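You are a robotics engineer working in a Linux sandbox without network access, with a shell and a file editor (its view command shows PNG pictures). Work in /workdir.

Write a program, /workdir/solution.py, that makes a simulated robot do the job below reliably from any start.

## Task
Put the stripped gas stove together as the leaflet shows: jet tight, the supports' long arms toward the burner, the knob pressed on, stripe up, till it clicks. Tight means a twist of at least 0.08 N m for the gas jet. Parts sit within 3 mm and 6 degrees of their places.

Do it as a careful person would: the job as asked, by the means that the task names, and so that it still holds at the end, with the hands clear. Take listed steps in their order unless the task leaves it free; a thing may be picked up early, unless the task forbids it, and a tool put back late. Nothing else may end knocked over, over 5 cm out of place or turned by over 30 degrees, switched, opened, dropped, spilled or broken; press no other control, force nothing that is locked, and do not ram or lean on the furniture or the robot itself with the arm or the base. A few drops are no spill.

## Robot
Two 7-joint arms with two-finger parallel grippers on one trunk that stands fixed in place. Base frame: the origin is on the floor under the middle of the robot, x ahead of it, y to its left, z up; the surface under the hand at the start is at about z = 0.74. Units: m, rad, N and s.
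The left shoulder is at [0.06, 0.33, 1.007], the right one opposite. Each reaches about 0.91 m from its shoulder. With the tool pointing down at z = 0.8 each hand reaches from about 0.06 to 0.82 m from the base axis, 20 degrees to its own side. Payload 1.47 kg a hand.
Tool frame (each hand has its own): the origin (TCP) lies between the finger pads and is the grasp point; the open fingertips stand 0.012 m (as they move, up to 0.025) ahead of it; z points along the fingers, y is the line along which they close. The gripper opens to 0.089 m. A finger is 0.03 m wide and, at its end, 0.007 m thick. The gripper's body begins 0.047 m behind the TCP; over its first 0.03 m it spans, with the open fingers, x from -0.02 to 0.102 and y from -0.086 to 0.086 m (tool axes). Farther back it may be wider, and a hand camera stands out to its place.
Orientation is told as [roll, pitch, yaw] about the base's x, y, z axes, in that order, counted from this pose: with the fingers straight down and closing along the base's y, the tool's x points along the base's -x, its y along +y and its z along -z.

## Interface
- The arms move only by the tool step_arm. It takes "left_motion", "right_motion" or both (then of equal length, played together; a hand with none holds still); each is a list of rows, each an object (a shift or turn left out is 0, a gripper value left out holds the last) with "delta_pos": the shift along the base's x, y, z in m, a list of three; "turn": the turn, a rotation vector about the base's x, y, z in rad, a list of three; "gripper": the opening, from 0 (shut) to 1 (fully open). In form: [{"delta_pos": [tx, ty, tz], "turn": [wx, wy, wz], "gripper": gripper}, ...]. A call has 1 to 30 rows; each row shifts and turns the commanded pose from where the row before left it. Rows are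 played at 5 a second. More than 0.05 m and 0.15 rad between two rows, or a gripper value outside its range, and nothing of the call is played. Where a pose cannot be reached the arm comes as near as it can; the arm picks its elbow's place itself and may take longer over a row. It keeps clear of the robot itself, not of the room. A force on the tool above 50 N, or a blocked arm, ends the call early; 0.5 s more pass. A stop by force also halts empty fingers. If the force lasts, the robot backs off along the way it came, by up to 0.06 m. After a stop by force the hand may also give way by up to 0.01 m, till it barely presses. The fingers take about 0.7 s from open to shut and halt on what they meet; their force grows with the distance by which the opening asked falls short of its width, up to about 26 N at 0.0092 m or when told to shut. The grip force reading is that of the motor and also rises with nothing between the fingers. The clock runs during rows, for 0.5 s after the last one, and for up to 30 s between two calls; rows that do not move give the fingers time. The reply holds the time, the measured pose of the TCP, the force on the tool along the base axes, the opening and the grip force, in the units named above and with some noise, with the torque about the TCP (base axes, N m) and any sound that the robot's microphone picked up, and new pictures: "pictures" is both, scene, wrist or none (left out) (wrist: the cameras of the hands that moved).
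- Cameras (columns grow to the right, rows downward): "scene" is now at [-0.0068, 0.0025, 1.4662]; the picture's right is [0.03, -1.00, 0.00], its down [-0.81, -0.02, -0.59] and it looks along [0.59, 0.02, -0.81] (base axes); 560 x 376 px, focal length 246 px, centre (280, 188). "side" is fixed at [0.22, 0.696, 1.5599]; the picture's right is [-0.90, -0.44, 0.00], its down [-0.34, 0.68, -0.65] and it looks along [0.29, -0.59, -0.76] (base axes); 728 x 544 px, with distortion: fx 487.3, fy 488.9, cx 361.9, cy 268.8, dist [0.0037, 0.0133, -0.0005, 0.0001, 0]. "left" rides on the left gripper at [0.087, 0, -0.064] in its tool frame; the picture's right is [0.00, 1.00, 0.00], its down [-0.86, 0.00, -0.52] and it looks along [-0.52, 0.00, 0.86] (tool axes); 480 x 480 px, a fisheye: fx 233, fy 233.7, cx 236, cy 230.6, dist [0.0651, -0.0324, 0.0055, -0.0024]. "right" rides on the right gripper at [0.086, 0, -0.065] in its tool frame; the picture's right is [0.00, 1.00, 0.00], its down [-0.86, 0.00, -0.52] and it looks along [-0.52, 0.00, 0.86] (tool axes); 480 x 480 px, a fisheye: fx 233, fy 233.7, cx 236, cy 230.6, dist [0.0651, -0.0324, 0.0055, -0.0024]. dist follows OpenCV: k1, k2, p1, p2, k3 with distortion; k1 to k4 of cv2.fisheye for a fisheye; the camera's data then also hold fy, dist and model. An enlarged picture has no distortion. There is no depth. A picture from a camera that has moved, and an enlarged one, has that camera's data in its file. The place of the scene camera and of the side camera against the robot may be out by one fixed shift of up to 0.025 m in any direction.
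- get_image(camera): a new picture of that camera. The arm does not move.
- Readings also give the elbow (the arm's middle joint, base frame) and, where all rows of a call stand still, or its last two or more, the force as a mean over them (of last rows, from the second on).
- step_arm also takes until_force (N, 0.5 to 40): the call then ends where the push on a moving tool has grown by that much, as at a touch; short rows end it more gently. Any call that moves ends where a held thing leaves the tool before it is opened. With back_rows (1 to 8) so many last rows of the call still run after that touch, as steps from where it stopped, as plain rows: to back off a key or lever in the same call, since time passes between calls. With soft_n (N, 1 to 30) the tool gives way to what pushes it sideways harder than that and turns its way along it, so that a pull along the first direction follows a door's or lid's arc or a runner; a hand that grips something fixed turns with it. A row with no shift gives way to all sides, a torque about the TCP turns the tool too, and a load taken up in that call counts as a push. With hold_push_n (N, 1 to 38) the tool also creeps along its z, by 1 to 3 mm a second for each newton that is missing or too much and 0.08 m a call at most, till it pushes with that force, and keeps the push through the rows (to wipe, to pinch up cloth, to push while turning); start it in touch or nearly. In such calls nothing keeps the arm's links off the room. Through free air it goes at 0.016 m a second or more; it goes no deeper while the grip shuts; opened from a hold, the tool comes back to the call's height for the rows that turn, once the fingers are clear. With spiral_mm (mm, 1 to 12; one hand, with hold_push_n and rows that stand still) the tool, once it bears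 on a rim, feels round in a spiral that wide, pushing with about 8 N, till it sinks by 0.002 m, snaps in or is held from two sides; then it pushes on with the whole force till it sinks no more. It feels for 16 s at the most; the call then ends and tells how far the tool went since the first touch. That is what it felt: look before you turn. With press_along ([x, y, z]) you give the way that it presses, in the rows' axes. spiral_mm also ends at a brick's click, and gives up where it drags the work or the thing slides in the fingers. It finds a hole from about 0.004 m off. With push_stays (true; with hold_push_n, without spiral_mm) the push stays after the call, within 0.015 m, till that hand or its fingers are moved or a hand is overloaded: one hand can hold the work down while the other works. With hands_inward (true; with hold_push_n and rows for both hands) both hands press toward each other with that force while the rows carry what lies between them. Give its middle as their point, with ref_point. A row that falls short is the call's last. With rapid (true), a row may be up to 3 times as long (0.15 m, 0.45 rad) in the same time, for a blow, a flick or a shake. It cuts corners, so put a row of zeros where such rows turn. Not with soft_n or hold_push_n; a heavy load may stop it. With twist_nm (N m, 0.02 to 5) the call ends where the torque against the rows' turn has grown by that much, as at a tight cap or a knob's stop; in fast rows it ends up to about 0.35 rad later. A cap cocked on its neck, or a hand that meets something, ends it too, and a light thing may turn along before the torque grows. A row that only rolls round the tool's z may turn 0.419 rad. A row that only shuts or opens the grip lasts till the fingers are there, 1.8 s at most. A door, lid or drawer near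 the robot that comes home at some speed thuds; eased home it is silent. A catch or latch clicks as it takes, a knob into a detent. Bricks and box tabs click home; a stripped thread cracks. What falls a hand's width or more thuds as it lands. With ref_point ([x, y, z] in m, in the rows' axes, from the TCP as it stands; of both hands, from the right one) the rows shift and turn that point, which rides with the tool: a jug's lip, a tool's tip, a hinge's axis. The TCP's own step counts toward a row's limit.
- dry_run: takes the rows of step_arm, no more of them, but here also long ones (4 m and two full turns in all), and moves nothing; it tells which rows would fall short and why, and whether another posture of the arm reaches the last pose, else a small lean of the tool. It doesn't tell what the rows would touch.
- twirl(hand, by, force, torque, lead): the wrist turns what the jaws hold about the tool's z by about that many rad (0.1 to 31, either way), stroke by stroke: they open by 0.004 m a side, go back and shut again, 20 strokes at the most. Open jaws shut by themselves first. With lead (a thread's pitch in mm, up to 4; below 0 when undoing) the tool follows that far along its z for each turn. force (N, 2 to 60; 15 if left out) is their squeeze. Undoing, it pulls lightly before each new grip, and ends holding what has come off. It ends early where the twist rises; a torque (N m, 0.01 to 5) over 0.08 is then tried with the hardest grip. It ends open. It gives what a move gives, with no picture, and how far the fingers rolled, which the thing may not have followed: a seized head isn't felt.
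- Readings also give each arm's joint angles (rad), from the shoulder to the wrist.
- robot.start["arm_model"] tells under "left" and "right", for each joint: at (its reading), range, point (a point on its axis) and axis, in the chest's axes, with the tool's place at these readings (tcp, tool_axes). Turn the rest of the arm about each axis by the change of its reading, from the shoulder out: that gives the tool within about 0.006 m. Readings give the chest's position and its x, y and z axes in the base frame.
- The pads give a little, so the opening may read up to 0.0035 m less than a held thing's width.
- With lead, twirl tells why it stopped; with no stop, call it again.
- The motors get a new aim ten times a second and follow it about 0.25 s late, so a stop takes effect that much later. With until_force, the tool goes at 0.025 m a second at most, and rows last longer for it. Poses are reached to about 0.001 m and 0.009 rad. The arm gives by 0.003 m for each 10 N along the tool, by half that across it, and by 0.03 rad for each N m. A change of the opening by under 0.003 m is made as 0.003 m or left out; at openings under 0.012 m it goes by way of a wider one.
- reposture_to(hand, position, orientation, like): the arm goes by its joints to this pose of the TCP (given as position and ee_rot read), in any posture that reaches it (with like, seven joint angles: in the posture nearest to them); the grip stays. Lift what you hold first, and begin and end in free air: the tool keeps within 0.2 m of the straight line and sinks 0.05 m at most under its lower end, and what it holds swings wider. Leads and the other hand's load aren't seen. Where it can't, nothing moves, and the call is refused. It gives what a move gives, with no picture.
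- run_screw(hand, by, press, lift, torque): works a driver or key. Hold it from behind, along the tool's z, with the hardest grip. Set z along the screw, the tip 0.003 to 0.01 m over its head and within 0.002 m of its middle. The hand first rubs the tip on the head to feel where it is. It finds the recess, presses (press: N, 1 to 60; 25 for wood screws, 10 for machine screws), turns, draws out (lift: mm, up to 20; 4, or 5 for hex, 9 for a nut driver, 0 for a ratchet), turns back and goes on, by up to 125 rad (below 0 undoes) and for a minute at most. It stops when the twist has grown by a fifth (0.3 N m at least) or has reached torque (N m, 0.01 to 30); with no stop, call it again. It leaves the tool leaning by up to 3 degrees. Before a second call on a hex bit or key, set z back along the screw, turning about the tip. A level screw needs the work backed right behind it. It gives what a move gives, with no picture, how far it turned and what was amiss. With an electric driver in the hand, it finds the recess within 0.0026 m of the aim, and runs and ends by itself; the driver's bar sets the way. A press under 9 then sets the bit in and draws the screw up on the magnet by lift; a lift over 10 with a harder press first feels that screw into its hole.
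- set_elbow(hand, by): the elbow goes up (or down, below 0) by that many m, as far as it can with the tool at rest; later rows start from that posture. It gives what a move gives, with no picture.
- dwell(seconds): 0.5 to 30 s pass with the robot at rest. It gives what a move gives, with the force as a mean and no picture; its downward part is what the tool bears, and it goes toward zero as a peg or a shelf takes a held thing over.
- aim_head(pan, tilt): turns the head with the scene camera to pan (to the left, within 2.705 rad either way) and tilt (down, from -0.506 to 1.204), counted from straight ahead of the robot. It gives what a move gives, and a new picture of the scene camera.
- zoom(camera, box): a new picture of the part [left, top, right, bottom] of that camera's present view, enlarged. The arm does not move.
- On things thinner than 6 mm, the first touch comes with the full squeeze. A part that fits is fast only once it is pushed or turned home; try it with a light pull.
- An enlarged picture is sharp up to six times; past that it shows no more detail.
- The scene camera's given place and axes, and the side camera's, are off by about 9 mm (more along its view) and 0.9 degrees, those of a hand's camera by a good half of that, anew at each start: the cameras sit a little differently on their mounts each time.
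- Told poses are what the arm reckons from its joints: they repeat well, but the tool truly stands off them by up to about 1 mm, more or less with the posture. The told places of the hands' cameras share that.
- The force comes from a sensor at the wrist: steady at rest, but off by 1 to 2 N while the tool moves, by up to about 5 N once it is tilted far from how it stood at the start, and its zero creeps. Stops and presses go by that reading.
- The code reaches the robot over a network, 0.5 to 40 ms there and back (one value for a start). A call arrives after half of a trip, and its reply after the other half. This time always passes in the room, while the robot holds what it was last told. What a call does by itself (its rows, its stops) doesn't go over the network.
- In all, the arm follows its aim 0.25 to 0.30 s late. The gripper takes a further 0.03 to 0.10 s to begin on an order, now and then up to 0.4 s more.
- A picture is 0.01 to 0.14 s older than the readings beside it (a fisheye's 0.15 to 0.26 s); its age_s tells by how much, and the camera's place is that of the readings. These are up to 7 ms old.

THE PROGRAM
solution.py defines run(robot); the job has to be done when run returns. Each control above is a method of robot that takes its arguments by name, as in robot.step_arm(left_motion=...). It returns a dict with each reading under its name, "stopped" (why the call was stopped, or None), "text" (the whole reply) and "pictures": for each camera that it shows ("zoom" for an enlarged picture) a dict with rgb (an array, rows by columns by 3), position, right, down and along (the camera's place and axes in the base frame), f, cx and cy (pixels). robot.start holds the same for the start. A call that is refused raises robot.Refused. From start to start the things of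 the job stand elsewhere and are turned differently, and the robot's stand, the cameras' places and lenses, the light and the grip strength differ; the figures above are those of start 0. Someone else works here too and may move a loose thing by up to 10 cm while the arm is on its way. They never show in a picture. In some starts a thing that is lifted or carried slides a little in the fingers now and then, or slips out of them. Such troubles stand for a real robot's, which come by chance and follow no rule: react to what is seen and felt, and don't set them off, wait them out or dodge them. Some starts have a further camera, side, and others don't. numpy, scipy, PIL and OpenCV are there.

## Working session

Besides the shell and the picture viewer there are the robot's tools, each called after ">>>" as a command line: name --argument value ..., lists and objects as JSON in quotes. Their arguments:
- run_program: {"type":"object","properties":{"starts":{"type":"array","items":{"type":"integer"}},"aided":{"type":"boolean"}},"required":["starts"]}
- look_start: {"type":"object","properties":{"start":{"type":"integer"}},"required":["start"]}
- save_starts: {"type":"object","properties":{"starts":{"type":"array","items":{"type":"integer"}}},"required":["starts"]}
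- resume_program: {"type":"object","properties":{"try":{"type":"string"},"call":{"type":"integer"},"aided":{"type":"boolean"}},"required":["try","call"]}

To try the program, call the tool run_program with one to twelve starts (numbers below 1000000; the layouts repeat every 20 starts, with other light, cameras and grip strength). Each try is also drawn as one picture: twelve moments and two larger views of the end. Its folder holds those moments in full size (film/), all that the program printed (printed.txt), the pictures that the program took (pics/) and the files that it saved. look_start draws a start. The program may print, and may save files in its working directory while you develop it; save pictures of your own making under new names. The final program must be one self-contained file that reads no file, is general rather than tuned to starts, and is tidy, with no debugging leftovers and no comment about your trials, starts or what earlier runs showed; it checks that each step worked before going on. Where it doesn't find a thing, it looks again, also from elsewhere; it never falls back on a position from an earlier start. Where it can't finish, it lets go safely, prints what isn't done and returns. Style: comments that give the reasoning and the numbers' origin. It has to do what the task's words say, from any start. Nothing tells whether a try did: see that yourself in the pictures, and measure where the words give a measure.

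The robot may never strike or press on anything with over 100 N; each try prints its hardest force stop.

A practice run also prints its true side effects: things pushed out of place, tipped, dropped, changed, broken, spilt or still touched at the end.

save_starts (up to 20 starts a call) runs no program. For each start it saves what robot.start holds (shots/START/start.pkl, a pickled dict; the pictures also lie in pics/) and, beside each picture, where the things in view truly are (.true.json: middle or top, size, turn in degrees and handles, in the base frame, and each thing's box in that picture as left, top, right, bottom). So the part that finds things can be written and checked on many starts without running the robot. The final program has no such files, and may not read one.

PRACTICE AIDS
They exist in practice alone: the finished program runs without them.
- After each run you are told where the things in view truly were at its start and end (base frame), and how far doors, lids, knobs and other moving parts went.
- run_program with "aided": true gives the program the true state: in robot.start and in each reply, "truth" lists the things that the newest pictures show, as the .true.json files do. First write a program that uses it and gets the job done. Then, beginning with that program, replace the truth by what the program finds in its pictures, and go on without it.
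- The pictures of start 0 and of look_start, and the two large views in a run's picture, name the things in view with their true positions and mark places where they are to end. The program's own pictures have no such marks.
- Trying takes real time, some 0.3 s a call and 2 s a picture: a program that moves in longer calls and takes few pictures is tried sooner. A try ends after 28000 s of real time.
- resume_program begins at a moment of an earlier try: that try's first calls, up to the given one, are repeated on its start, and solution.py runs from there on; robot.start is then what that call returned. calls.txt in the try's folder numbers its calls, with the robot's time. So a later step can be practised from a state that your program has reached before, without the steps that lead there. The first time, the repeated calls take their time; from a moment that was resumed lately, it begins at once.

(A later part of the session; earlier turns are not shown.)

```bash
cd /workdir; cat src/b1_colour.py src/b2_parts.py src/c_arm.py
```

```text
# ---------------------------------------------------------------------------
# Finding a thing anywhere on the bench: its spots of known colour are slid over
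# a wide picture. Colours are logs of ratios to the bench's own wood, which
# cancels each camera's brightness and cast.
# ---------------------------------------------------------------------------

COLOURS = {  # limits of: lightness, blue over red, green over red
    "wood": ((-0.8, 0.5), (-0.25, 0.2), (-0.08, 0.09)),
    "gold": ((-1.0, 0.7), (-0.4, 0.2), (-0.09, 0.1)),
    "brown": ((-2.2, -0.35), (-0.3, 0.45), (-0.4, 0.04)),
    "bench": ((-1.6, 0.5), (-0.3, 0.25), (-0.3, 0.08)),  # wood or brown
    "black": ((-5, -0.6), (-0.05, 2), (0.0, 1)),
    "grey": ((-1.2, 1.0), (0.2, 2), (0.05, 1)),
    "white": ((-0.7, 1.2), (0.12, 2), (0.02, 1)),
    "brass": ((-1.6, 0.8), (-3, -0.25), (-0.4, 0.2)),
}


def likenesses(view):
    """For each colour, how much each pixel is like it: 0 to 1."""
    rgb = cv2.GaussianBlur(view.rgb.astype(np.float32), (0, 0), 0.7)
    r, g, b = np.moveaxis(rgb, 2, 0)
    woody = rgb[view.valid & (b > 0.35 * r) & (b < 0.75 * r) & (g > 0.68 * r) & (g < 0.98 * r) & (r > 60)]
    wood = np.median(woody[woody[:, 0] >= np.percentile(woody[:, 0], 30)], 0) if len(woody) else np.full(3, 128)
    r, g, b = np.moveaxis(np.log((rgb + 6) / (wood + 6)), 2, 0)
    features = (((r + g + b) / 3, 0.3), (b - r, 0.2), (g - r, 0.08))
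    return {colour: np.prod([np.clip(0.5 + np.minimum(value - low, high - value) / soft, 0, 1)
                                          for (value, soft), (low, high) in zip(features, limits)], 0)
            for colour, limits in COLOURS.items()}


def proposals(kind, view, likeness, free, count):
    """The likeliest poses, with scores, among the free pixels around the spot under the camera."""
    step = float(np.clip(kind.shape.radius / 12, 2 * MM, 4 * MM))
    half = round((0.25 + kind.shape.radius) / step)  # small things are only made out from close by
    pad = math.ceil(max(np.hypot(*spots.T[:2]).max() for spots in kind.shape.spots.values()) / step)
    turns = 1 if kind.ways == 0 else int(np.clip(pad * 3, 24, 90)) // kind.ways
    rasters, found = {}, []

    def raster(colour, z):
        """The colour's likeness, and whether it is seen, over the level plane at that height."""
        if (colour, z) not in rasters:
            corner = np.array([*view.eye[:2] - (half + pad) * step, z])
            local = np.array([step * Y, step * X, corner - view.eye]) @ view.camera[:3, :3]
            warp = np.array([[view.focal, 0, view.centre[0]], [0, view.focal, view.centre[1]], [0, 0, 1]]) @ local.T
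            rasters[colour, z] = cv2.warpPerspective(
                np.dstack([likeness[colour] * free, free]).astype(np.float32), warp, (2 * (half + pad) + 1,) * 2,
                flags=cv2.INTER_LINEAR | cv2.WARP_INVERSE_MAP)
        return rasters[colour, z]

    for height in kind.heights:
        best, yaws = np.zeros((2, 2 * half + 1, 2 * half + 1), np.float32)
        for yaw in np.arange(turns) * math.tau / turns / max(1, kind.ways):
            score = 1.0
            for colour, spots in kind.shape.spots.items():
                total = np.zeros((*best.shape, 2), np.float32)
                for x, y, z in apply(flat(0, 0, TABLE + height, yaw), spots):
                    i, j = pad + round(x / step), pad + round(y / step)
                    total += raster(colour, round(z, 3))[i:i + len(best), j:j + len(best)]
                score = score * total[..., 0] / np.maximum(total[..., 1], 0.8 * len(spots))
            yaws[score > best] = yaw
            best = np.maximum(best, score)
        for _ in range(count):
            i, j = np.unravel_index(best.argmax(), best.shape)
            place = view.eye[:2] + (np.array([i, j]) - half) * step
            found.append((float(best[i, j]), flat(*place, TABLE + height, float(yaws[i, j]))))
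            cv2.circle(best, (int(j), int(i)), max(6, pad // 2), 0, -1)
    return sorted(found, key=lambda entry: -entry[0])


# ---------------------------------------------------------------------------
# The things. Sizes are in mm, measured in close pictures from several sides. Each
# frame has z up from the thing's foot; the stove's lies under the stud, with x toward
# the canister bay and the front panel toward -y.
# ---------------------------------------------------------------------------

TABLE = 0.74
TRAY = 8 * MM  # the thickness of the wooden board, rack and rest that small parts stand on
FACE_FRONT = turn(X * math.pi / 2)  # lays a shape's z axis along -y


def circle(radius, z, count):
    return [(radius * math.cos(a), radius * math.sin(a), z) for a in (np.arange(count) + 0.5) * math.tau / count]


def mirrored(*points):
    return sorted({(i * x, j * y, z) for x, y, z in points for i in (-1, 1) for j in (-1, 1)})


class Kind:
    """A sort of thing: its looks, its bulk, the heights at which it may stand, how many
    ways round it is the same (0: it is round), and how many its colours alone can't tell apart."""

    def __init__(self, shape, blocks, heights=(0.0,), ways=1, guises=1):
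        self.shape, self.blocks, self.heights, self.ways, self.guises = shape, blocks, heights, ways, guises

    @cached_property
    def balls(self):
        return np.vstack([block.balls(max(6 * MM, block.half.max() / 5)) for block in self.blocks])

    def turns(self, slack, guises=1):
        """Turns to try in a search: as far as the slack goes at its rim, in steps of 3 mm there."""
        if self.ways == 0:
            return [np.eye(4)]
        step = min(0.1, 3 * MM / self.shape.radius)
        count = min(math.ceil(slack / (3 * MM)), math.ceil(0.4 / step))
        return [turn(Z * (math.tau * i / guises + step * k)) for i in range(guises) for k in range(-count, count + 1)]


STEM = shift(146.8 * MM, 0, 41.3 * MM) @ FACE_FRONT
STOVE_WALLS = [Block((-147, -103), (-131, 131), (0, 78)), Block((103, 121), (-131, 131), (0, 78)),
               Block((-147, 121), (103, 131), (0, 78)), Block((-147, 121), (-131, -103), (0, 78)),
               Block((185.4, 188.4), (-131, 131), (0, 78)),
               Block((121, 188), (123, 131), (0, 78)), Block((121, 188), (-131, -123), (0, 78))]
BURNER_SEAT = [line(*[(14 * math.sin(a), 14 * math.cos(a), 30.1) for a in np.arange(7) * math.pi / 3]),
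               ring(6.5, 40.0, x=41), ring(10.25, 41.1, x=41)]
BAY_RIM = [rectangle((121, 185.4), (-123, 123), 77.8), line((188.3, -130, 77.8), (188.3, 130, 77.8))]
STOVE = Kind(
    Shape([rectangle((-103, 103), (-103, 103), 77.8)] + BAY_RIM + BURNER_SEAT, STOVE_WALLS,
          spots={"brass": circle(6, 30, 4), "grey": circle(32, 18, 6) + circle(58, 18, 8),
                 "gold": [(x, y, 78) for x in (-120, -60, 0, 60, 112) for y in (-116, 116)]
                 + [(x, y, 78) for x in (-120, 112) for y in (-60, 0, 60)]}),
    STOVE_WALLS + [Block((-147, 188), (-131, 131), (0, 24)), cylinder(10.3, (0, 41.5), x=41),
                   Block((96, 117), (-146, -130), (54, 66))], guises=4)  # the last block is the lock lever

JET = Kind(
    Shape([ring(4, 18), ring(8, 13.9), ring(7.8, 0)], [cylinder(5.5, (0, 16))], [cylinder(8, (0, 13.9))],
          spots={"brass": circle(3, 17, 5), "bench": circle(17, 9, 8)}),
    [cylinder(8, (0, 18))], (TRAY, 0), ways=0)

IGNITER = Kind(
    Shape([ring(3.5, 58), ring(6, 55)], [], [cylinder(6, (20, 55)), cylinder(1, (58, 65))],
          spots={"white": [(0, 0, z) for z in (26, 33, 40, 47, 54)], "brown": circle(11, 8, 6)}),
    [cylinder(6, (0, 65))], (TRAY,), ways=0)

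SLOTS = [turn(Z * (k + 0.5) * math.pi / 2) @ shift(90.8 * MM, 0, 2 * MM) for k in range(4)]
SLOT_EDGES = np.vstack([rectangle((-16.7, 16.7), (-6.6, 6.6), 13.3),
                        line((-13, -3.7, 13.3), (13, -3.7, 13.3)), line((-13, 3.7, 13.3), (13, 3.7, 13.3))])
PAN_WALLS = [Block((-110, 110), (98.5, 110), (22, 27)).at(turn(Z * k * math.pi / 2)) for k in range(4)]
PAN = Kind(
    Shape([rectangle((-110, 110), (-110, 110), 27), ring(25.6, 15.6), ring(8.4, 1, x=41)]
          + [placed(slot, SLOT_EDGES) for slot in SLOTS], PAN_WALLS + [cylinder(25.6, (0, 15.6))],
          spots={"black": circle(60, 2, 8) + mirrored((103, 0, 27), (0, 103, 27), (103, 103, 27), (103, 50, 27), (50, 103, 27)),
                 "bench": [(41 + x, y, 0) for x, y, _ in circle(3, 0, 4)] + mirrored((122, 60, 27), (60, 122, 27))}),
    PAN_WALLS + [Block((-95, 95), (-95, 95), (0, 2)), cylinder(25.6, (0, 15.6))]
    + [Block((-17, 17), (-7, 7), (0, 13.5)).at(slot) for slot in SLOTS], guises=4)

CUP = Kind(
    Shape([ring(27.5, 50.9), ring(25, 50.9), ring(8.6, 44.4), ring(28, 39.7), ring(14, 0)],
          [cylinder(27.8, (39.7, 44.4))], [cylinder(14, (0, 39.7)), cylinder(28, (39.7, 44.4))],
          spots={"grey": circle(15, 47, 6) + circle(23, 50, 8), "black": [(0, 0, 44)], "bench": circle(38, 46, 10)}),
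    [cylinder(28, (39, 51)), cylinder(14, (0, 39))], ways=0)

CROWN = Kind(
    Shape([ring(28.9, 16), ring(19.5, 16), ring(29, 10.8), ring(29, 6.2)], [cylinder(29, (6, 16))],
          spots={"brass": circle(24, 15, 14), "bench": circle(7, 8, 4) + circle(38, 10, 8)}),
    [cylinder(29, (6, 16)), cylinder(23, (0, 6))], (TRAY, 0), ways=0)

CAP = Kind(
    Shape([ring(29.5, 13.8), ring(29.5, 5.8)], [cylinder(29.5, (5.8, 13.8))],
          spots={"black": circle(10, 16, 4) + circle(24, 14, 10), "bench": circle(38, 10, 14)}),
    [cylinder(29.5, (6, 17)), cylinder(17.5, (0, 6))], ways=0)

# A support's frame is under the middle of its tang, with the long arm toward -x.
SUPPORT_PROFILE = ((-12.8, 15), (-12.8, 34.1), (-45.9, 43.2), (-45.9, 48.6), (25.3, 48.6), (28.2, 54.6),
                   (31.8, 54.6), (31.8, 41), (12.8, 34.1), (12.8, 15))
SUPPORT = Kind(
    Shape([line(*[(x, y, z) for x, z in SUPPORT_PROFILE]) for y in (-1.9, 1.9)]
          + [line((x, -1.9, z), (x, 1.9, z)) for x, z in SUPPORT_PROFILE[2:8]],
          [Block((-45.9, 31.8), (-1.9, 1.9), (43.2, 48.6)), Block((-12.8, 12.8), (-1.9, 1.9), (0, 45)),
           Block((-29, 24), (-1.9, 1.9), (38.6, 45)), Block((28.2, 31.8), (-1.9, 1.9), (41, 54.6))]),
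    [Block((-46, 32), (-2, 2), (38, 49)), Block((-13, 13), (-2, 2), (0, 40)), Block((26, 32), (-2, 2), (48, 55))],
    (TRAY,), guises=2)
RACK_SLOTS = [shift(0, y * MM, TRAY) for y in (-60, -20, 20, 60)]
RACK = Kind(
    Shape([rectangle((-35, 35), (-77.6, 77.6), 7.2)]  # its base; then each slot's cheeks and its support's top
          + [placed(slot, line((-x, side * y, z), (x, side * y, z))) for slot in RACK_SLOTS for side in (-1, 1)
             for x, y, z in ((20, 10.5, 13.4), (25, 1.9, 48.6))],
          spots={"brown": circle(5, 12, 3) + mirrored((27, 0, 8), (27, 40, 8), (27, 72, 8), (0, 40, 8), (0, 73, 8)),
                 "wood": mirrored((46, 0, 4), (46, 40, 4), (46, 75, 4), (0, 90, 4), (25, 90, 4))}),
    [Block((-35, 35), (-78, 78), (0, 8)), Block((-22, 22), (-70, 70), (0, 22))], ways=2)

COVER = Kind(
    Shape([rectangle((-34.9, 34.9), (-130.1, 130.1), 9.9), rectangle((-6.85, 6.85), (-27.8, 27.8), 23.4),
           rectangle((-6.7, 6.7), (-27.4, 27.4), 9.9)], [Block((-6.5, 6.5), (-27.3, 27.3), (9, 23.4))],
          spots={"black": [(0, y, 22) for y in (0, -10, 10, -22, 22)],
                 "gold": mirrored((22, 0, 10), (22, 25, 10), (0, 45, 10), (22, 70, 10), (22, 115, 10))}),
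    [Block((-35, 35), (-130, 130), (0, 10)), Block((-7, 7), (-28, 28), (10, 25))], ways=2)

# The knob's frame is on its axis, in its back face; the bar with the stripe is toward -y.
KNOB = Kind(
    Shape([placed(FACE_FRONT, np.vstack(
        [ring(19.9, 0), ring(19.9, 16), ring(18, 18), rectangle((-1.4, 1.4), (2.8, 16.4), 29.3),
         line((-1.4, 18.9, 19.9), (1.4, 18.9, 19.9), (1.4, 18.9, 26.6), (-1.4, 18.9, 26.6), (-1.4, 18.9, 19.9))]
        + [line((x, 16.4, 19), (x, 16.4, 27)) for x in (-4.6, 4.6)]))],
          [Block((-4.5, 4.5), (-28.5, -17), (-17, 17))], [cylinder(19.9, (0, 16)).at(FACE_FRONT)],
          spots={"black": [(x, -8, z) for x, z in ((0, 15), (-10, 10), (10, 10), (0, 5))] + [(0, -24, 5)],
                 "brown": [(x, y, -20) for x in (-26, 26) for y in (-28, -9, 10)],
                 "wood": [(x, y - 9, -24) for x, y, _ in mirrored((42, 0, 0), (42, 25, 0), (20, 38, 0))]}),
    [Block((-20, 20), (-18, 0), (-20, 20)), Block((-5, 5), (-29.3, -18), (-18, 18))], (TRAY + 20 * MM,), guises=2)

# A leaflet is a 420 x 323 mm card that leans back at 55 degrees; its frame is on its lower edge.
LEAN = turn(X * math.radians(55))
LEAFLET = Kind(
    Shape([placed(LEAN, rectangle((-210, 210), (0, 323), 0))],
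          spots={"white": apply(LEAN, [(x, 7, 0) for x in (0, -50, 50, -100, 100, -150, 150, -195, 195)]
                                + [(x, y, 0) for x in (-205, 205) for y in (50, 110, 170, 230, 300)]),
                 "bench": [(x, -12, 0) for x in (-200, -120, -40, 40, 120, 200)]
                 + [(x, y, 0) for x in (-228, 228) for y in (0, 15)]}),
    [Block((-210, 210), (0, 323), (-10, 0)).at(LEAN), Block((-210, 210), (100, 193), (0, 140))])


# ---------------------------------------------------------------------------
# One arm: its readings, its moves and its camera.
# ---------------------------------------------------------------------------

def strides(a, b):
    """The length of a move in mean rows of 30 mm or 0.09 rad; easing makes the longest 1.5 times that."""
    distance, angle = gap(a, b)
    return max(distance / (30 * MM), angle / 0.09)


def eased(rows):
    s = np.linspace(0, 1, 2 + int(rows))[1:]
    return s * s * (3 - 2 * s)


class Arm:
    def __init__(self, robot, side):
        self.robot, self.side = robot, side
        self.chain = Chain(robot.start, side)
        self.lens = robot.start["pictures"][side]
        self.mount = MOUNT
        self.load, self.held = None, None  # the thing in the fingers, and its pose in the tool's frame
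        self.aim = None
        self.read(robot.start)

    def read(self, reply):
        def get(name):
            return np.array(reply[f"{self.side}_{name}"], float)

        self.pose = frame(Rotation.from_euler("xyz", get("ee_rot")).as_matrix(), get("position")) @ DOWN
        self.joints, self.opening = get("joint angles"), float(get("opening"))
        self.force, self.moment = get("wrist_force"), get("moment")
        self.reply = reply
        # Rows count from the commanded pose, which the joints' steps miss by about
        # 0.5 mm. After a stop the command lies wherever the tool has come to rest.
        if self.aim is None or reply["stopped"] or np.any(np.array(gap(self.aim, self.pose)) > (2 * MM, 0.02)):
            self.aim = self.pose
        return reply

    def play(self, poses, opening=None, **options):
        """Go through these poses, one a row; returns why it was stopped, or None."""
        for first in range(0, len(poses), 30):
            rows = []
            for pose in poses[first:first + 30]:
                rows.append({"delta_pos": (pose[:3, 3] - self.aim[:3, 3]).tolist(),
                             "turn": turn_between(self.aim, pose).tolist()})
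                self.aim = pose
            if opening is not None:
                rows[0]["gripper"] = float(np.clip(opening / OPEN, 0, 1))
            if self.read(self.robot.step_arm(**{f"{self.side}_motion": rows}, **options))["stopped"]:
                return self.reply["stopped"]
        return None

    def move(self, goal, opening=None, **options):
        """A straight move that eases in and out."""
        s = eased(strides(self.aim, goal))
        return self.play(between(self.aim, goal, s), opening, **options)

    def follow(self, postures, goal=None):
        """Go through the poses of these closely spaced postures, easing in and out."""
        poses = self.chain.forward(postures)[0]
        way = np.cumsum([0] + [strides(a, b) + 1e-6 for a, b in zip(poses, poses[1:])])
        at = eased(way[-1]) * way[-1]
        poses = list(self.chain.forward(np.transpose([np.interp(at, way, joint) for joint in postures.T]))[0])
        return self.play(poses if goal is None else poses[:-1] + [goal])

    def rest(self, seconds=0.5):
        self.read(self.robot.dwell(seconds=seconds))

    def grip(self, opening):
        self.read(self.robot.step_arm(**{f"{self.side}_motion": [{"gripper": float(np.clip(opening / OPEN, 0, 1))}]}))

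    def reposture(self, goal, like):
        angles = Rotation.from_matrix((goal @ DOWN)[:3, :3]).as_euler("xyz")
        self.aim = goal
        self.read(self.robot.reposture_to(hand=self.side, position=goal[:3, 3].tolist(),
                                          orientation=angles.tolist(), like=[float(a) for a in like]))

    def press(self, goal, force, step=MM):
        """Creep toward the goal till the push has grown by that force; True at such a touch.
        A stop comes 0.25 s late, so 1 mm rows (5 mm/s) add only about 4 N."""
        rows = max(1, math.ceil(gap(self.aim, goal)[0] / step))
        return bool(self.play(between(self.aim, goal, np.linspace(0, 1, rows + 1)[1:]), until_force=force))

    def balls(self):
        """The hand and what it holds, in the tool's frame."""
        balls = hand_balls(self.opening)
        return balls if self.load is None else np.vstack([balls, carried([self.held], self.load.kind.balls)[0]])

    def room(self, q, balls, blocks):
        """In each posture, the distance of the hand and the forearm from each block."""
        tool, _, joints = self.chain.forward(q)
        s = np.linspace(0, 1, 8)[:, None]
        forearm = joints[:, None, 3] * s + joints[:, None, 5] * (1 - s)
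        forearm = np.concatenate([forearm, np.full((len(q), 8, 1), 0.065)], 2)
        return np.minimum(clearance(carried(tool, balls), blocks), clearance(forearm, blocks))

    def costs(self, poses, balls, blocks):
        """How awkward each pose is: little room, a stretched arm, a swung elbow, the wrist near its stop."""
        q, reached = self.chain.solve(poses)
        costs = np.full(len(q), np.inf)
        if reached.any():
            q = q[reached]
            room = self.room(q, balls, blocks)
            tight = (np.maximum(0, 1 - room / (12 * MM)) ** 2).sum(1) * 6
            posture = (np.maximum(0, 1.1 - q[:, 3]) / 0.2) ** 2 + (q[:, 2] / 0.2) ** 2
            posture += (np.maximum(0, np.abs(q[:, 6]) - 2.2) / 0.3) ** 2 + 0.02 * (q[:, 6] - self.joints[6]) ** 2
            costs[reached] = np.where(room.min(1) > 0.3 * MM, tight + posture, np.inf)
        return costs

    def own_cover(self):
        """The parts of the hand that stand in its camera's way."""
        return [block.at(self.pose) for block in finger_blocks(self.opening) + [PALM]]

    def zoom(self, box):
        return self.robot.zoom(camera=self.side, box=[int(edge) for edge in box])["pictures"]["zoom"]

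    def look(self, point, radius, cover=()):
        """A picture of what lies within that radius of the point; None if that is out of view."""
        camera, cover = self.pose @ self.mount, self.own_cover() + list(cover)
        local = apply(inverse(camera), point)
        if angle_between(local, Z) > 1.0:
            return None
        spread = radius / np.linalg.norm(local)
        half = max(40, round(self.lens["f"] * spread))  # a box of 80 px is as sharp as it gets
        if half > 110:
            along = unit(point - camera[:3, 3])
            down = unit(np.cross(along, camera[:3, 0]))
            axes = np.array([np.cross(down, along), down, along]).T
            return self.wide_view(axes, 300, 2 * round(300 * min(1.2, 1.1 * spread)), cover)
        corner = np.clip(np.rint(fisheye_pixels(self.lens, local)) - half, 0, 480 - 2 * half)
        picture = self.zoom([*corner, *corner + 2 * half])
        return View(picture["rgb"], camera, picture["f"], (picture["cx"], picture["cy"]), cover)

    def wide_view(self, axes, focal, size, cover):
        picture = self.robot.get_image(camera=self.side)["pictures"][self.side]
        return straightened(picture, self.pose @ self.mount, axes, focal, size, cover)
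```

```bash
cd /workdir; cat src/d_bench.py src/e_hands.py
```

```text
# ---------------------------------------------------------------------------
# The bench: where the things are, how they are found, and how a hand gets about.
# ---------------------------------------------------------------------------

class Stuck(Exception):
    """A step can't be finished."""


class Thing:
    def __init__(self, name, kind):
        self.name, self.kind = name, kind
        self.pose = None  # not known yet
        self.score = 0.0  # how well it was recognised
        self.fitted = False  # whether it belongs to the assembled stove

    def blocks(self):
        return [] if self.pose is None else [block.at(self.pose) for block in self.kind.blocks]


NADIR = np.array([-Y, -X, -Z]).T
# Where a hand stands to look over the bench, 75 mm above the leaflet's top. The first
# stations cover what the arms can reach; the others are for what those didn't show.
STATIONS = (("left", 0.5, 0.16), ("left", 0.33, 0.46), ("right", 0.33, -0.17), ("right", 0.56, -0.15),
            ("left", 0.33, 0.14), ("left", 0.55, 0.42), ("right", 0.42, -0.38), ("right", 0.58, 0.0),
            ("left", 0.62, 0.24), ("left", 0.28, 0.55), ("right", 0.28, 0.0), ("right", 0.64, -0.3))
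STANDING = [5 * MM, 5 * MM, 0.2 * MM, 0.001, 0.001, 0.1]  # how the pose of a thing that stands may be out
FOUND = 0.45  # bare wood matches under a third of an outline, the right thing over half


def station(x, y):
    """The tool leans forward by the camera's own 30 degrees, so that it looks straight down."""
    return shift(x, y, 1.08) @ turn(-Y * math.pi / 6) @ turn(Z * math.pi) @ DOWN


def parked(side):
    return station(0.3, 0.5 if side == "left" else -0.45)


def raised(pose, height, shoulder, pull):
    """The pose lifted to that height and drawn in toward the shoulder."""
    inward = unit((shoulder - pose[:3, 3]) * [1, 1, 0])
    return moved(pose, Z * max(0, height - pose[2, 3]) + inward * pull)


def match(kind, pose, views, slack, guises=1):
    """The standing thing's pose near the given one, and the share of its outline that the last view shows."""
    if not views:
        return pose, 0.0
    pixel = views[0].pixel(pose[:3, 3])
    pose = search(kind.shape, [pose @ t for t in kind.turns(slack, guises)], views, slack, max(2 * pixel, slack / 8))
    return refine(kind.shape, pose, views, STANDING, reach=max(1.2 * MM, 3 * pixel))


def at_heights(kind, pose, eye):
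    """The pose slid along the line of sight to each height at which such a thing may stand."""
    sight = apply(pose, kind.shape.middle) - eye
    return [moved(pose, sight * (TABLE + height - pose[2, 3]) / sight[2]) for height in kind.heights]


class Bench:
    def __init__(self, robot):
        self.arms = {side: Arm(robot, side) for side in ("left", "right")}
        self.things = []

    def add(self, name, kind):
        self.things.append(Thing(name, kind))
        return self.things[-1]

    def other(self, arm):
        return self.arms["left" if arm.side == "right" else "right"]

    def blocks(self, *but):
        return [block for thing in self.things if thing not in but for block in thing.blocks()]

    # -- Getting about ------------------------------------------------------

    def wake(self):
        """Both arms go to the sides, elbows up, and each camera finds its true place on its hand."""
        for arm in (self.arms["right"], self.arms["left"]):
            arm.reposture(parked(arm.side), arm.chain.solve([parked(arm.side)])[0][0])
        for arm in self.arms.values():
            arm.grip(OPEN)

    def route(self, arm, goal):
        """Postures on a way to the goal that goes up, across and down, with room all along."""
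        balls, blocks = arm.balls(), self.blocks(arm.load) + [HAND_BOX.at(self.other(arm).pose)]
        hang = arm.pose[2, 3] - apply(arm.pose, balls[:, :3])[:, 2].min()
        best = (-np.inf, None)
        for over, pull in itertools.product((0.13, 0.2, 0.3), (0, 0.04, 0.12)):
            corners = [raised(pose, TABLE + over + hang, arm.chain.shoulder, pull) for pose in (arm.aim, goal)]
            q, reached = arm.chain.solve([arm.aim, *corners, goal])
            if reached[1:].all():
                legs = [np.linspace(a, b, 2 + int(np.abs(b - a).max() / 0.04)) for a, b in zip(q, q[1:])]
                room = arm.room(np.vstack(legs), balls, blocks).min(1)
                spare = room.min() - min(20 * MM, room[0] - 2 * MM, room[-1] - 2 * MM)
                if spare >= 0:
                    return legs
                best = max(best, (room.min(), legs), key=lambda entry: entry[0])
        if best[0] < 3 * MM:
            raise Stuck(f"the {arm.side} hand has no free way")
        return best[1]

    def travel(self, arm, goal):
        other = self.other(arm)
        if gap(other.aim, parked(other.side))[0] > 0.01 and gap(goal, parked(arm.side))[0] > 0.01:
            self.travel(other, parked(other.side))
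        distance, angle = gap(arm.aim, goal)
        if distance < 0.03 and angle < 0.3:
            arm.move(goal)
        else:
            up, across, down = self.route(arm, goal)
            arm.follow(np.vstack([up, across]))
            # Along rows the arm picks its own elbow; up here there is room to set it back.
            if not arm.reply["stopped"] and np.abs(arm.joints - down[0]).max() > 0.35:
                arm.reposture(arm.chain.forward(down[:1])[0][0], down[0])
            if not arm.reply["stopped"]:
                arm.follow(down, goal)
        if arm.reply["stopped"] or gap(arm.pose, goal)[0] > 5 * MM:
            raise Stuck(f"the {arm.side} hand didn't get there: {arm.reply['stopped']}")
        arm.rest()

    # -- Seeing -------------------------------------------------------------

    def pictures(self, arm, thing, pose, slack):
        """Views of the thing at about that pose: all of it, and the middle of a big one sharp."""
        shape, cover = thing.kind.shape, self.blocks(thing)
        views = [arm.look(apply(pose, shape.middle), shape.radius + slack + 3 * MM, cover)]
        if thing.kind in (STOVE, PAN, COVER):
            views.append(arm.look(apply(pose, shape.middle * Z), 0.06, cover))
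        return [view for view in views if view is not None]

    def fit(self, arm, thing, pose, slack, guises=1):
        return match(thing.kind, pose, self.pictures(arm, thing, pose, slack), slack, guises)

    def scan(self, arm, wanted):
        """Look for these things from where the hand stands; each keeps its best match so far."""
        view = arm.wide_view(NADIR, 260, 760, arm.own_cover())
        likeness = likenesses(view)
        for thing in wanted:
            free = view.unhidden(view.cover + self.blocks(*wanted[wanted.index(thing):]))
            for colour, pose in proposals(thing.kind, view, likeness, free, 3):
                if colour > max(thing.score + 0.2, 0.85 if thing.kind is LEAFLET else 0.5):
                    pose, share = self.fit(arm, thing, pose, 0.024, thing.kind.guises)
                    if share > FOUND and colour * share > thing.score:
                        thing.pose, thing.score = pose, colour * share
            for smaller in wanted[wanted.index(thing) + 1:]:
                if smaller.score and any(b.distance(apply(smaller.pose, smaller.kind.shape.middle)) < 0 for b in thing.blocks()):
                    smaller.pose, smaller.score = None, 0.0  # that was a piece of this one

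    def survey(self, wanted, stations):
        """Look from station after station till these things are all recognised well."""
        for count, (side, x, y) in enumerate(stations):
            # A fair match is enough once every part of the bench has been seen.
            missing = [thing for thing in wanted if thing.score < (0.6 if count < 4 else 0.4)]
            if not missing:
                break
            self.travel(self.arms[side], station(x, y))
            self.scan(self.arms[side], missing)

    def measure(self, arm, thing, slack=4 * MM):
        """Correct the thing's pose from close by; False where it isn't there."""
        pose, share = self.fit(arm, thing, thing.pose, slack)
        if share < FOUND:
            return False
        if thing.fitted:
            # The stove and what sits in it move as one. This also hands the
            # measuring arm's own error, up to 1 mm, on to all their places.
            change = pose @ inverse(thing.pose)
            for part in self.things:
                if part.fitted:
                    part.pose = change @ part.pose
        thing.pose = pose
        return True

    def calibrate(self, arm):
        pictures = [arm.zoom(box) for box in FINGER_BOXES]
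        self.travel(arm, station(0.36, 0.3 if arm.side == "left" else -0.25))
        pictures += [arm.zoom(box) for box in FINGER_BOXES]
        arm.mount, share = find_mount(pictures)


# ---------------------------------------------------------------------------
# Taking a part and setting it in its place.
# ---------------------------------------------------------------------------

class Hold:
    """A way to take a part from above. In mm, in the part's frame: its width between the
    fingers, the point between their tips, the play on each side of it as they come down,
    and the floor under them. Yaws and the greatest lean are in degrees."""

    def __init__(self, width, tips, play=6, floor=-99, yaws=range(0, 360, 15), lean=30, cost=0):
        self.width, self.opening = width * MM, min(OPEN, (width + 2 * play) * MM)
        self.tips, self.floor, self.cost = np.array(tips) * MM, floor * MM, cost
        self.yaws = np.radians(yaws)
        self.tilts = np.radians([t for t in (0, 10, -10, 20, -20, 30, -30) if abs(t) <= lean])

    def grasp(self, yaw, tilt):
        """The tool's pose in the part's frame. A tilt lowers one corner of the 31 mm wide fingers."""
        lift = max(0, self.floor + 15.5 * MM * abs(math.sin(tilt)) - self.tips[2])
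        return flat(*self.tips + Z * lift, yaw) @ turn(Y * tilt) @ DOWN @ shift(z=-tip_lead(self.width))


# The hand can only lean about the line along which it closes, so long parts have a
# second hold, end to end, for when the arm has to lean the other way to reach them.
HOLDS = {
    JET: [Hold(16, (0, 0, 3), lean=0)],  # upright, since the wrist has to screw it on
    IGNITER: [Hold(12, (0, 0, 30), play=7)],
    PAN: [Hold(51.2, (0, 0, 4), floor=4, lean=20)],  # by its collar
    CUP: [Hold(56, (0, 0, 38))],
    CROWN: [Hold(58, (0, 0, 6.5), floor=2)],
    CAP: [Hold(59, (0, 0, 6.5), floor=2)],
    SUPPORT: [Hold(3.8, (0, 0, 28), play=7, floor=20, yaws=(0, 180)),
              Hold(77.7, (-7, 0, 38), play=3.5, yaws=(90, 270), cost=4)],
    COVER: [Hold(13.7, (0, 0, 12.5), play=7, floor=12, yaws=(90, 270)),  # by its handle
            Hold(55.6, (0, 0, 12.5), floor=12, yaws=(0, 180), cost=3)],
    KNOB: [Hold(9.2, (0, -35, -9), yaws=(90, 270), lean=0)],  # by its bar, 1.5 mm clear of its body
}
LOOK_FROM = 70 * MM  # above a grasp; the camera then has the part in the middle of its view

Plan = collections.namedtuple("Plan", "cost arm hold grasp")


class Seat:
    """A part's place: its pose in the frame of a host, and how far out along which of
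    its own axes it first meets anything."""

    def __init__(self, host, local, entry, out=Z):
        self.host, self.local, self.entry, self.out = host, local, entry * MM, out

    def pose(self, out=0.0):
        return self.host.pose @ self.local @ frame(origin=self.out * out)

    def hover(self):
        return self.pose(self.entry + 25 * MM)


class Hands(Bench):
    def plan(self, thing, pose, seat):
        """The handiest way to bring the thing from that pose to the seat."""
        best, blocks = Plan(np.inf, None, None, None), self.blocks(thing)
        stops = [pose, moved(pose, Z * LOOK_FROM), seat.pose(), seat.hover()]
        for hold in HOLDS[thing.kind]:
            balls, ways = hand_balls(hold.opening), thing.kind.ways or len(hold.yaws)
            for tilt, arm in itertools.product(hold.tilts, self.arms.values()):
                least = hold.cost + (tilt / 0.2) ** 2
                if least < best.cost:
                    grasps = [hold.grasp(yaw, tilt) for yaw in hold.yaws]
                    costs = arm.costs([stop @ grasp for stop in stops for grasp in grasps], balls, blocks)
                    take, put = costs.reshape(2, 2, -1).sum(1)
                    # A part that is the same when turned round may go in whichever way is handiest.
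                    costs = least + take + np.tile(put.reshape(ways, -1).min(0), ways)
                    if costs.min() < best.cost:
                        best = Plan(costs.min(), arm, hold, grasps[costs.argmin()])
        return best

    def way_to(self, seat, things, spare_seats):
        """The thing that is handiest to bring to the seat, and the seats it goes through: where
        no one hold reaches both ends, it is set down in a spare seat and taken anew."""
        options = [(self.plan(thing, thing.pose, seat).cost, thing, [seat]) for thing in things]
        for spare in spare_seats if min(option[0] for option in options) > 5 else ():
            onward = 5 + self.plan(things[0], spare.pose(), seat).cost
            options += [(onward + self.plan(thing, thing.pose, spare).cost, thing, [spare, seat]) for thing in things]
        return min(options, key=lambda option: option[0])

    def see_load(self, arm):
        """Correct the held part's pose in the fingers. It can slide and swing between the pads only."""
        thing = arm.load
        pose = arm.pose @ arm.held
        view = arm.look(apply(pose, thing.kind.shape.middle), min(0.045, thing.kind.shape.radius + 6 * MM))
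        pose, share = refine(thing.kind.shape, pose, [view], [MM, 0.5 * MM, MM, 0.005, 0.02, 0.005], arm.pose[:3, :3])
        arm.held = inverse(arm.pose) @ pose
        return share > FOUND

    def take(self, thing, seat):
        for attempt in range(4):
            _, arm, hold, grasp = self.plan(thing, thing.pose, seat)
            if arm is None:
                raise Stuck(f"no hand can bring the {thing.name} to its place")
            self.travel(arm, moved(thing.pose @ grasp, Z * LOOK_FROM))
            arm.grip(hold.opening)
            views = self.pictures(arm, thing, thing.pose, 8 * MM)
            thing.pose, share = match(thing.kind, thing.pose, views, 8 * MM)
            # A second look from lower down shows how high it stands, and that it is still there.
            arm.move(moved(thing.pose @ grasp, Z * (LOOK_FROM - 30 * MM)))
            arm.rest()
            views += self.pictures(arm, thing, thing.pose, 8 * MM)
            poses = [thing.pose] if thing.pose[2, 3] > TABLE + 0.04 else at_heights(thing.kind, thing.pose, views[0].eye)
            thing.pose, share = max((match(thing.kind, pose, views, 3 * MM) for pose in poses), key=lambda fit: fit[1])
            if share < FOUND:
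                raise Stuck(f"the {thing.name} is gone")
            goal = thing.pose @ grasp
            arm.move(moved(goal, Z * (arm.aim[2, 3] - goal[2, 3])))
            if arm.press(goal, 6, 4 * MM):
                raise Stuck(f"blocked at {thing.name}")
            arm.grip(0)
            arm.rest()
            arm.load, arm.held = thing, inverse(grasp)
            self.see_load(arm)
            arm.move(moved(arm.aim, Z * LOOK_FROM))
            return arm, hold

    def carry(self, arm, hold, seat):
        """Bring the held part over its seat; returns the turn about its axis with which it goes in."""
        thing = arm.load
        turns = [turn(Z * math.tau * k / (thing.kind.ways or 24)) for k in range(thing.kind.ways or 24)]
        if thing.kind.ways == 1:
            turns = [np.eye(4)]
        goals = [stop @ t @ inverse(arm.held) for stop in (seat.pose(), seat.hover()) for t in turns]
        costs = arm.costs(goals, hand_balls(hold.opening), self.blocks(thing)).reshape(2, -1).sum(0)
        way = turns[costs.argmin()]
        thing.pose = None
        if thing.kind is PAN:
            self.travel(arm, moved(seat.hover() @ way @ inverse(arm.held), Z * 0.03))
        else:
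            self.travel(arm, seat.hover() @ way @ inverse(arm.held))
        self.see_load(arm)
        thing.pose = arm.pose @ arm.held
        if thing.kind is not PAN:
            self.measure(arm, seat.host)
        return way

    def put(self, arm, hold, seat):
        way = self.carry(arm, hold, seat)
        arm.move(seat.pose(seat.entry + 4 * MM) @ way @ inverse(arm.held))
        arm.press(seat.pose(-10 * MM) @ way @ inverse(arm.held), 4)
        arm.rest()
        arm.load.pose = arm.pose @ arm.held

    def let_go(self, arm, hold):
        thing = arm.load
        arm.grip(hold.opening)
        arm.load = None
        arm.move(moved(arm.aim, Z * LOOK_FROM))
        arm.rest()
```

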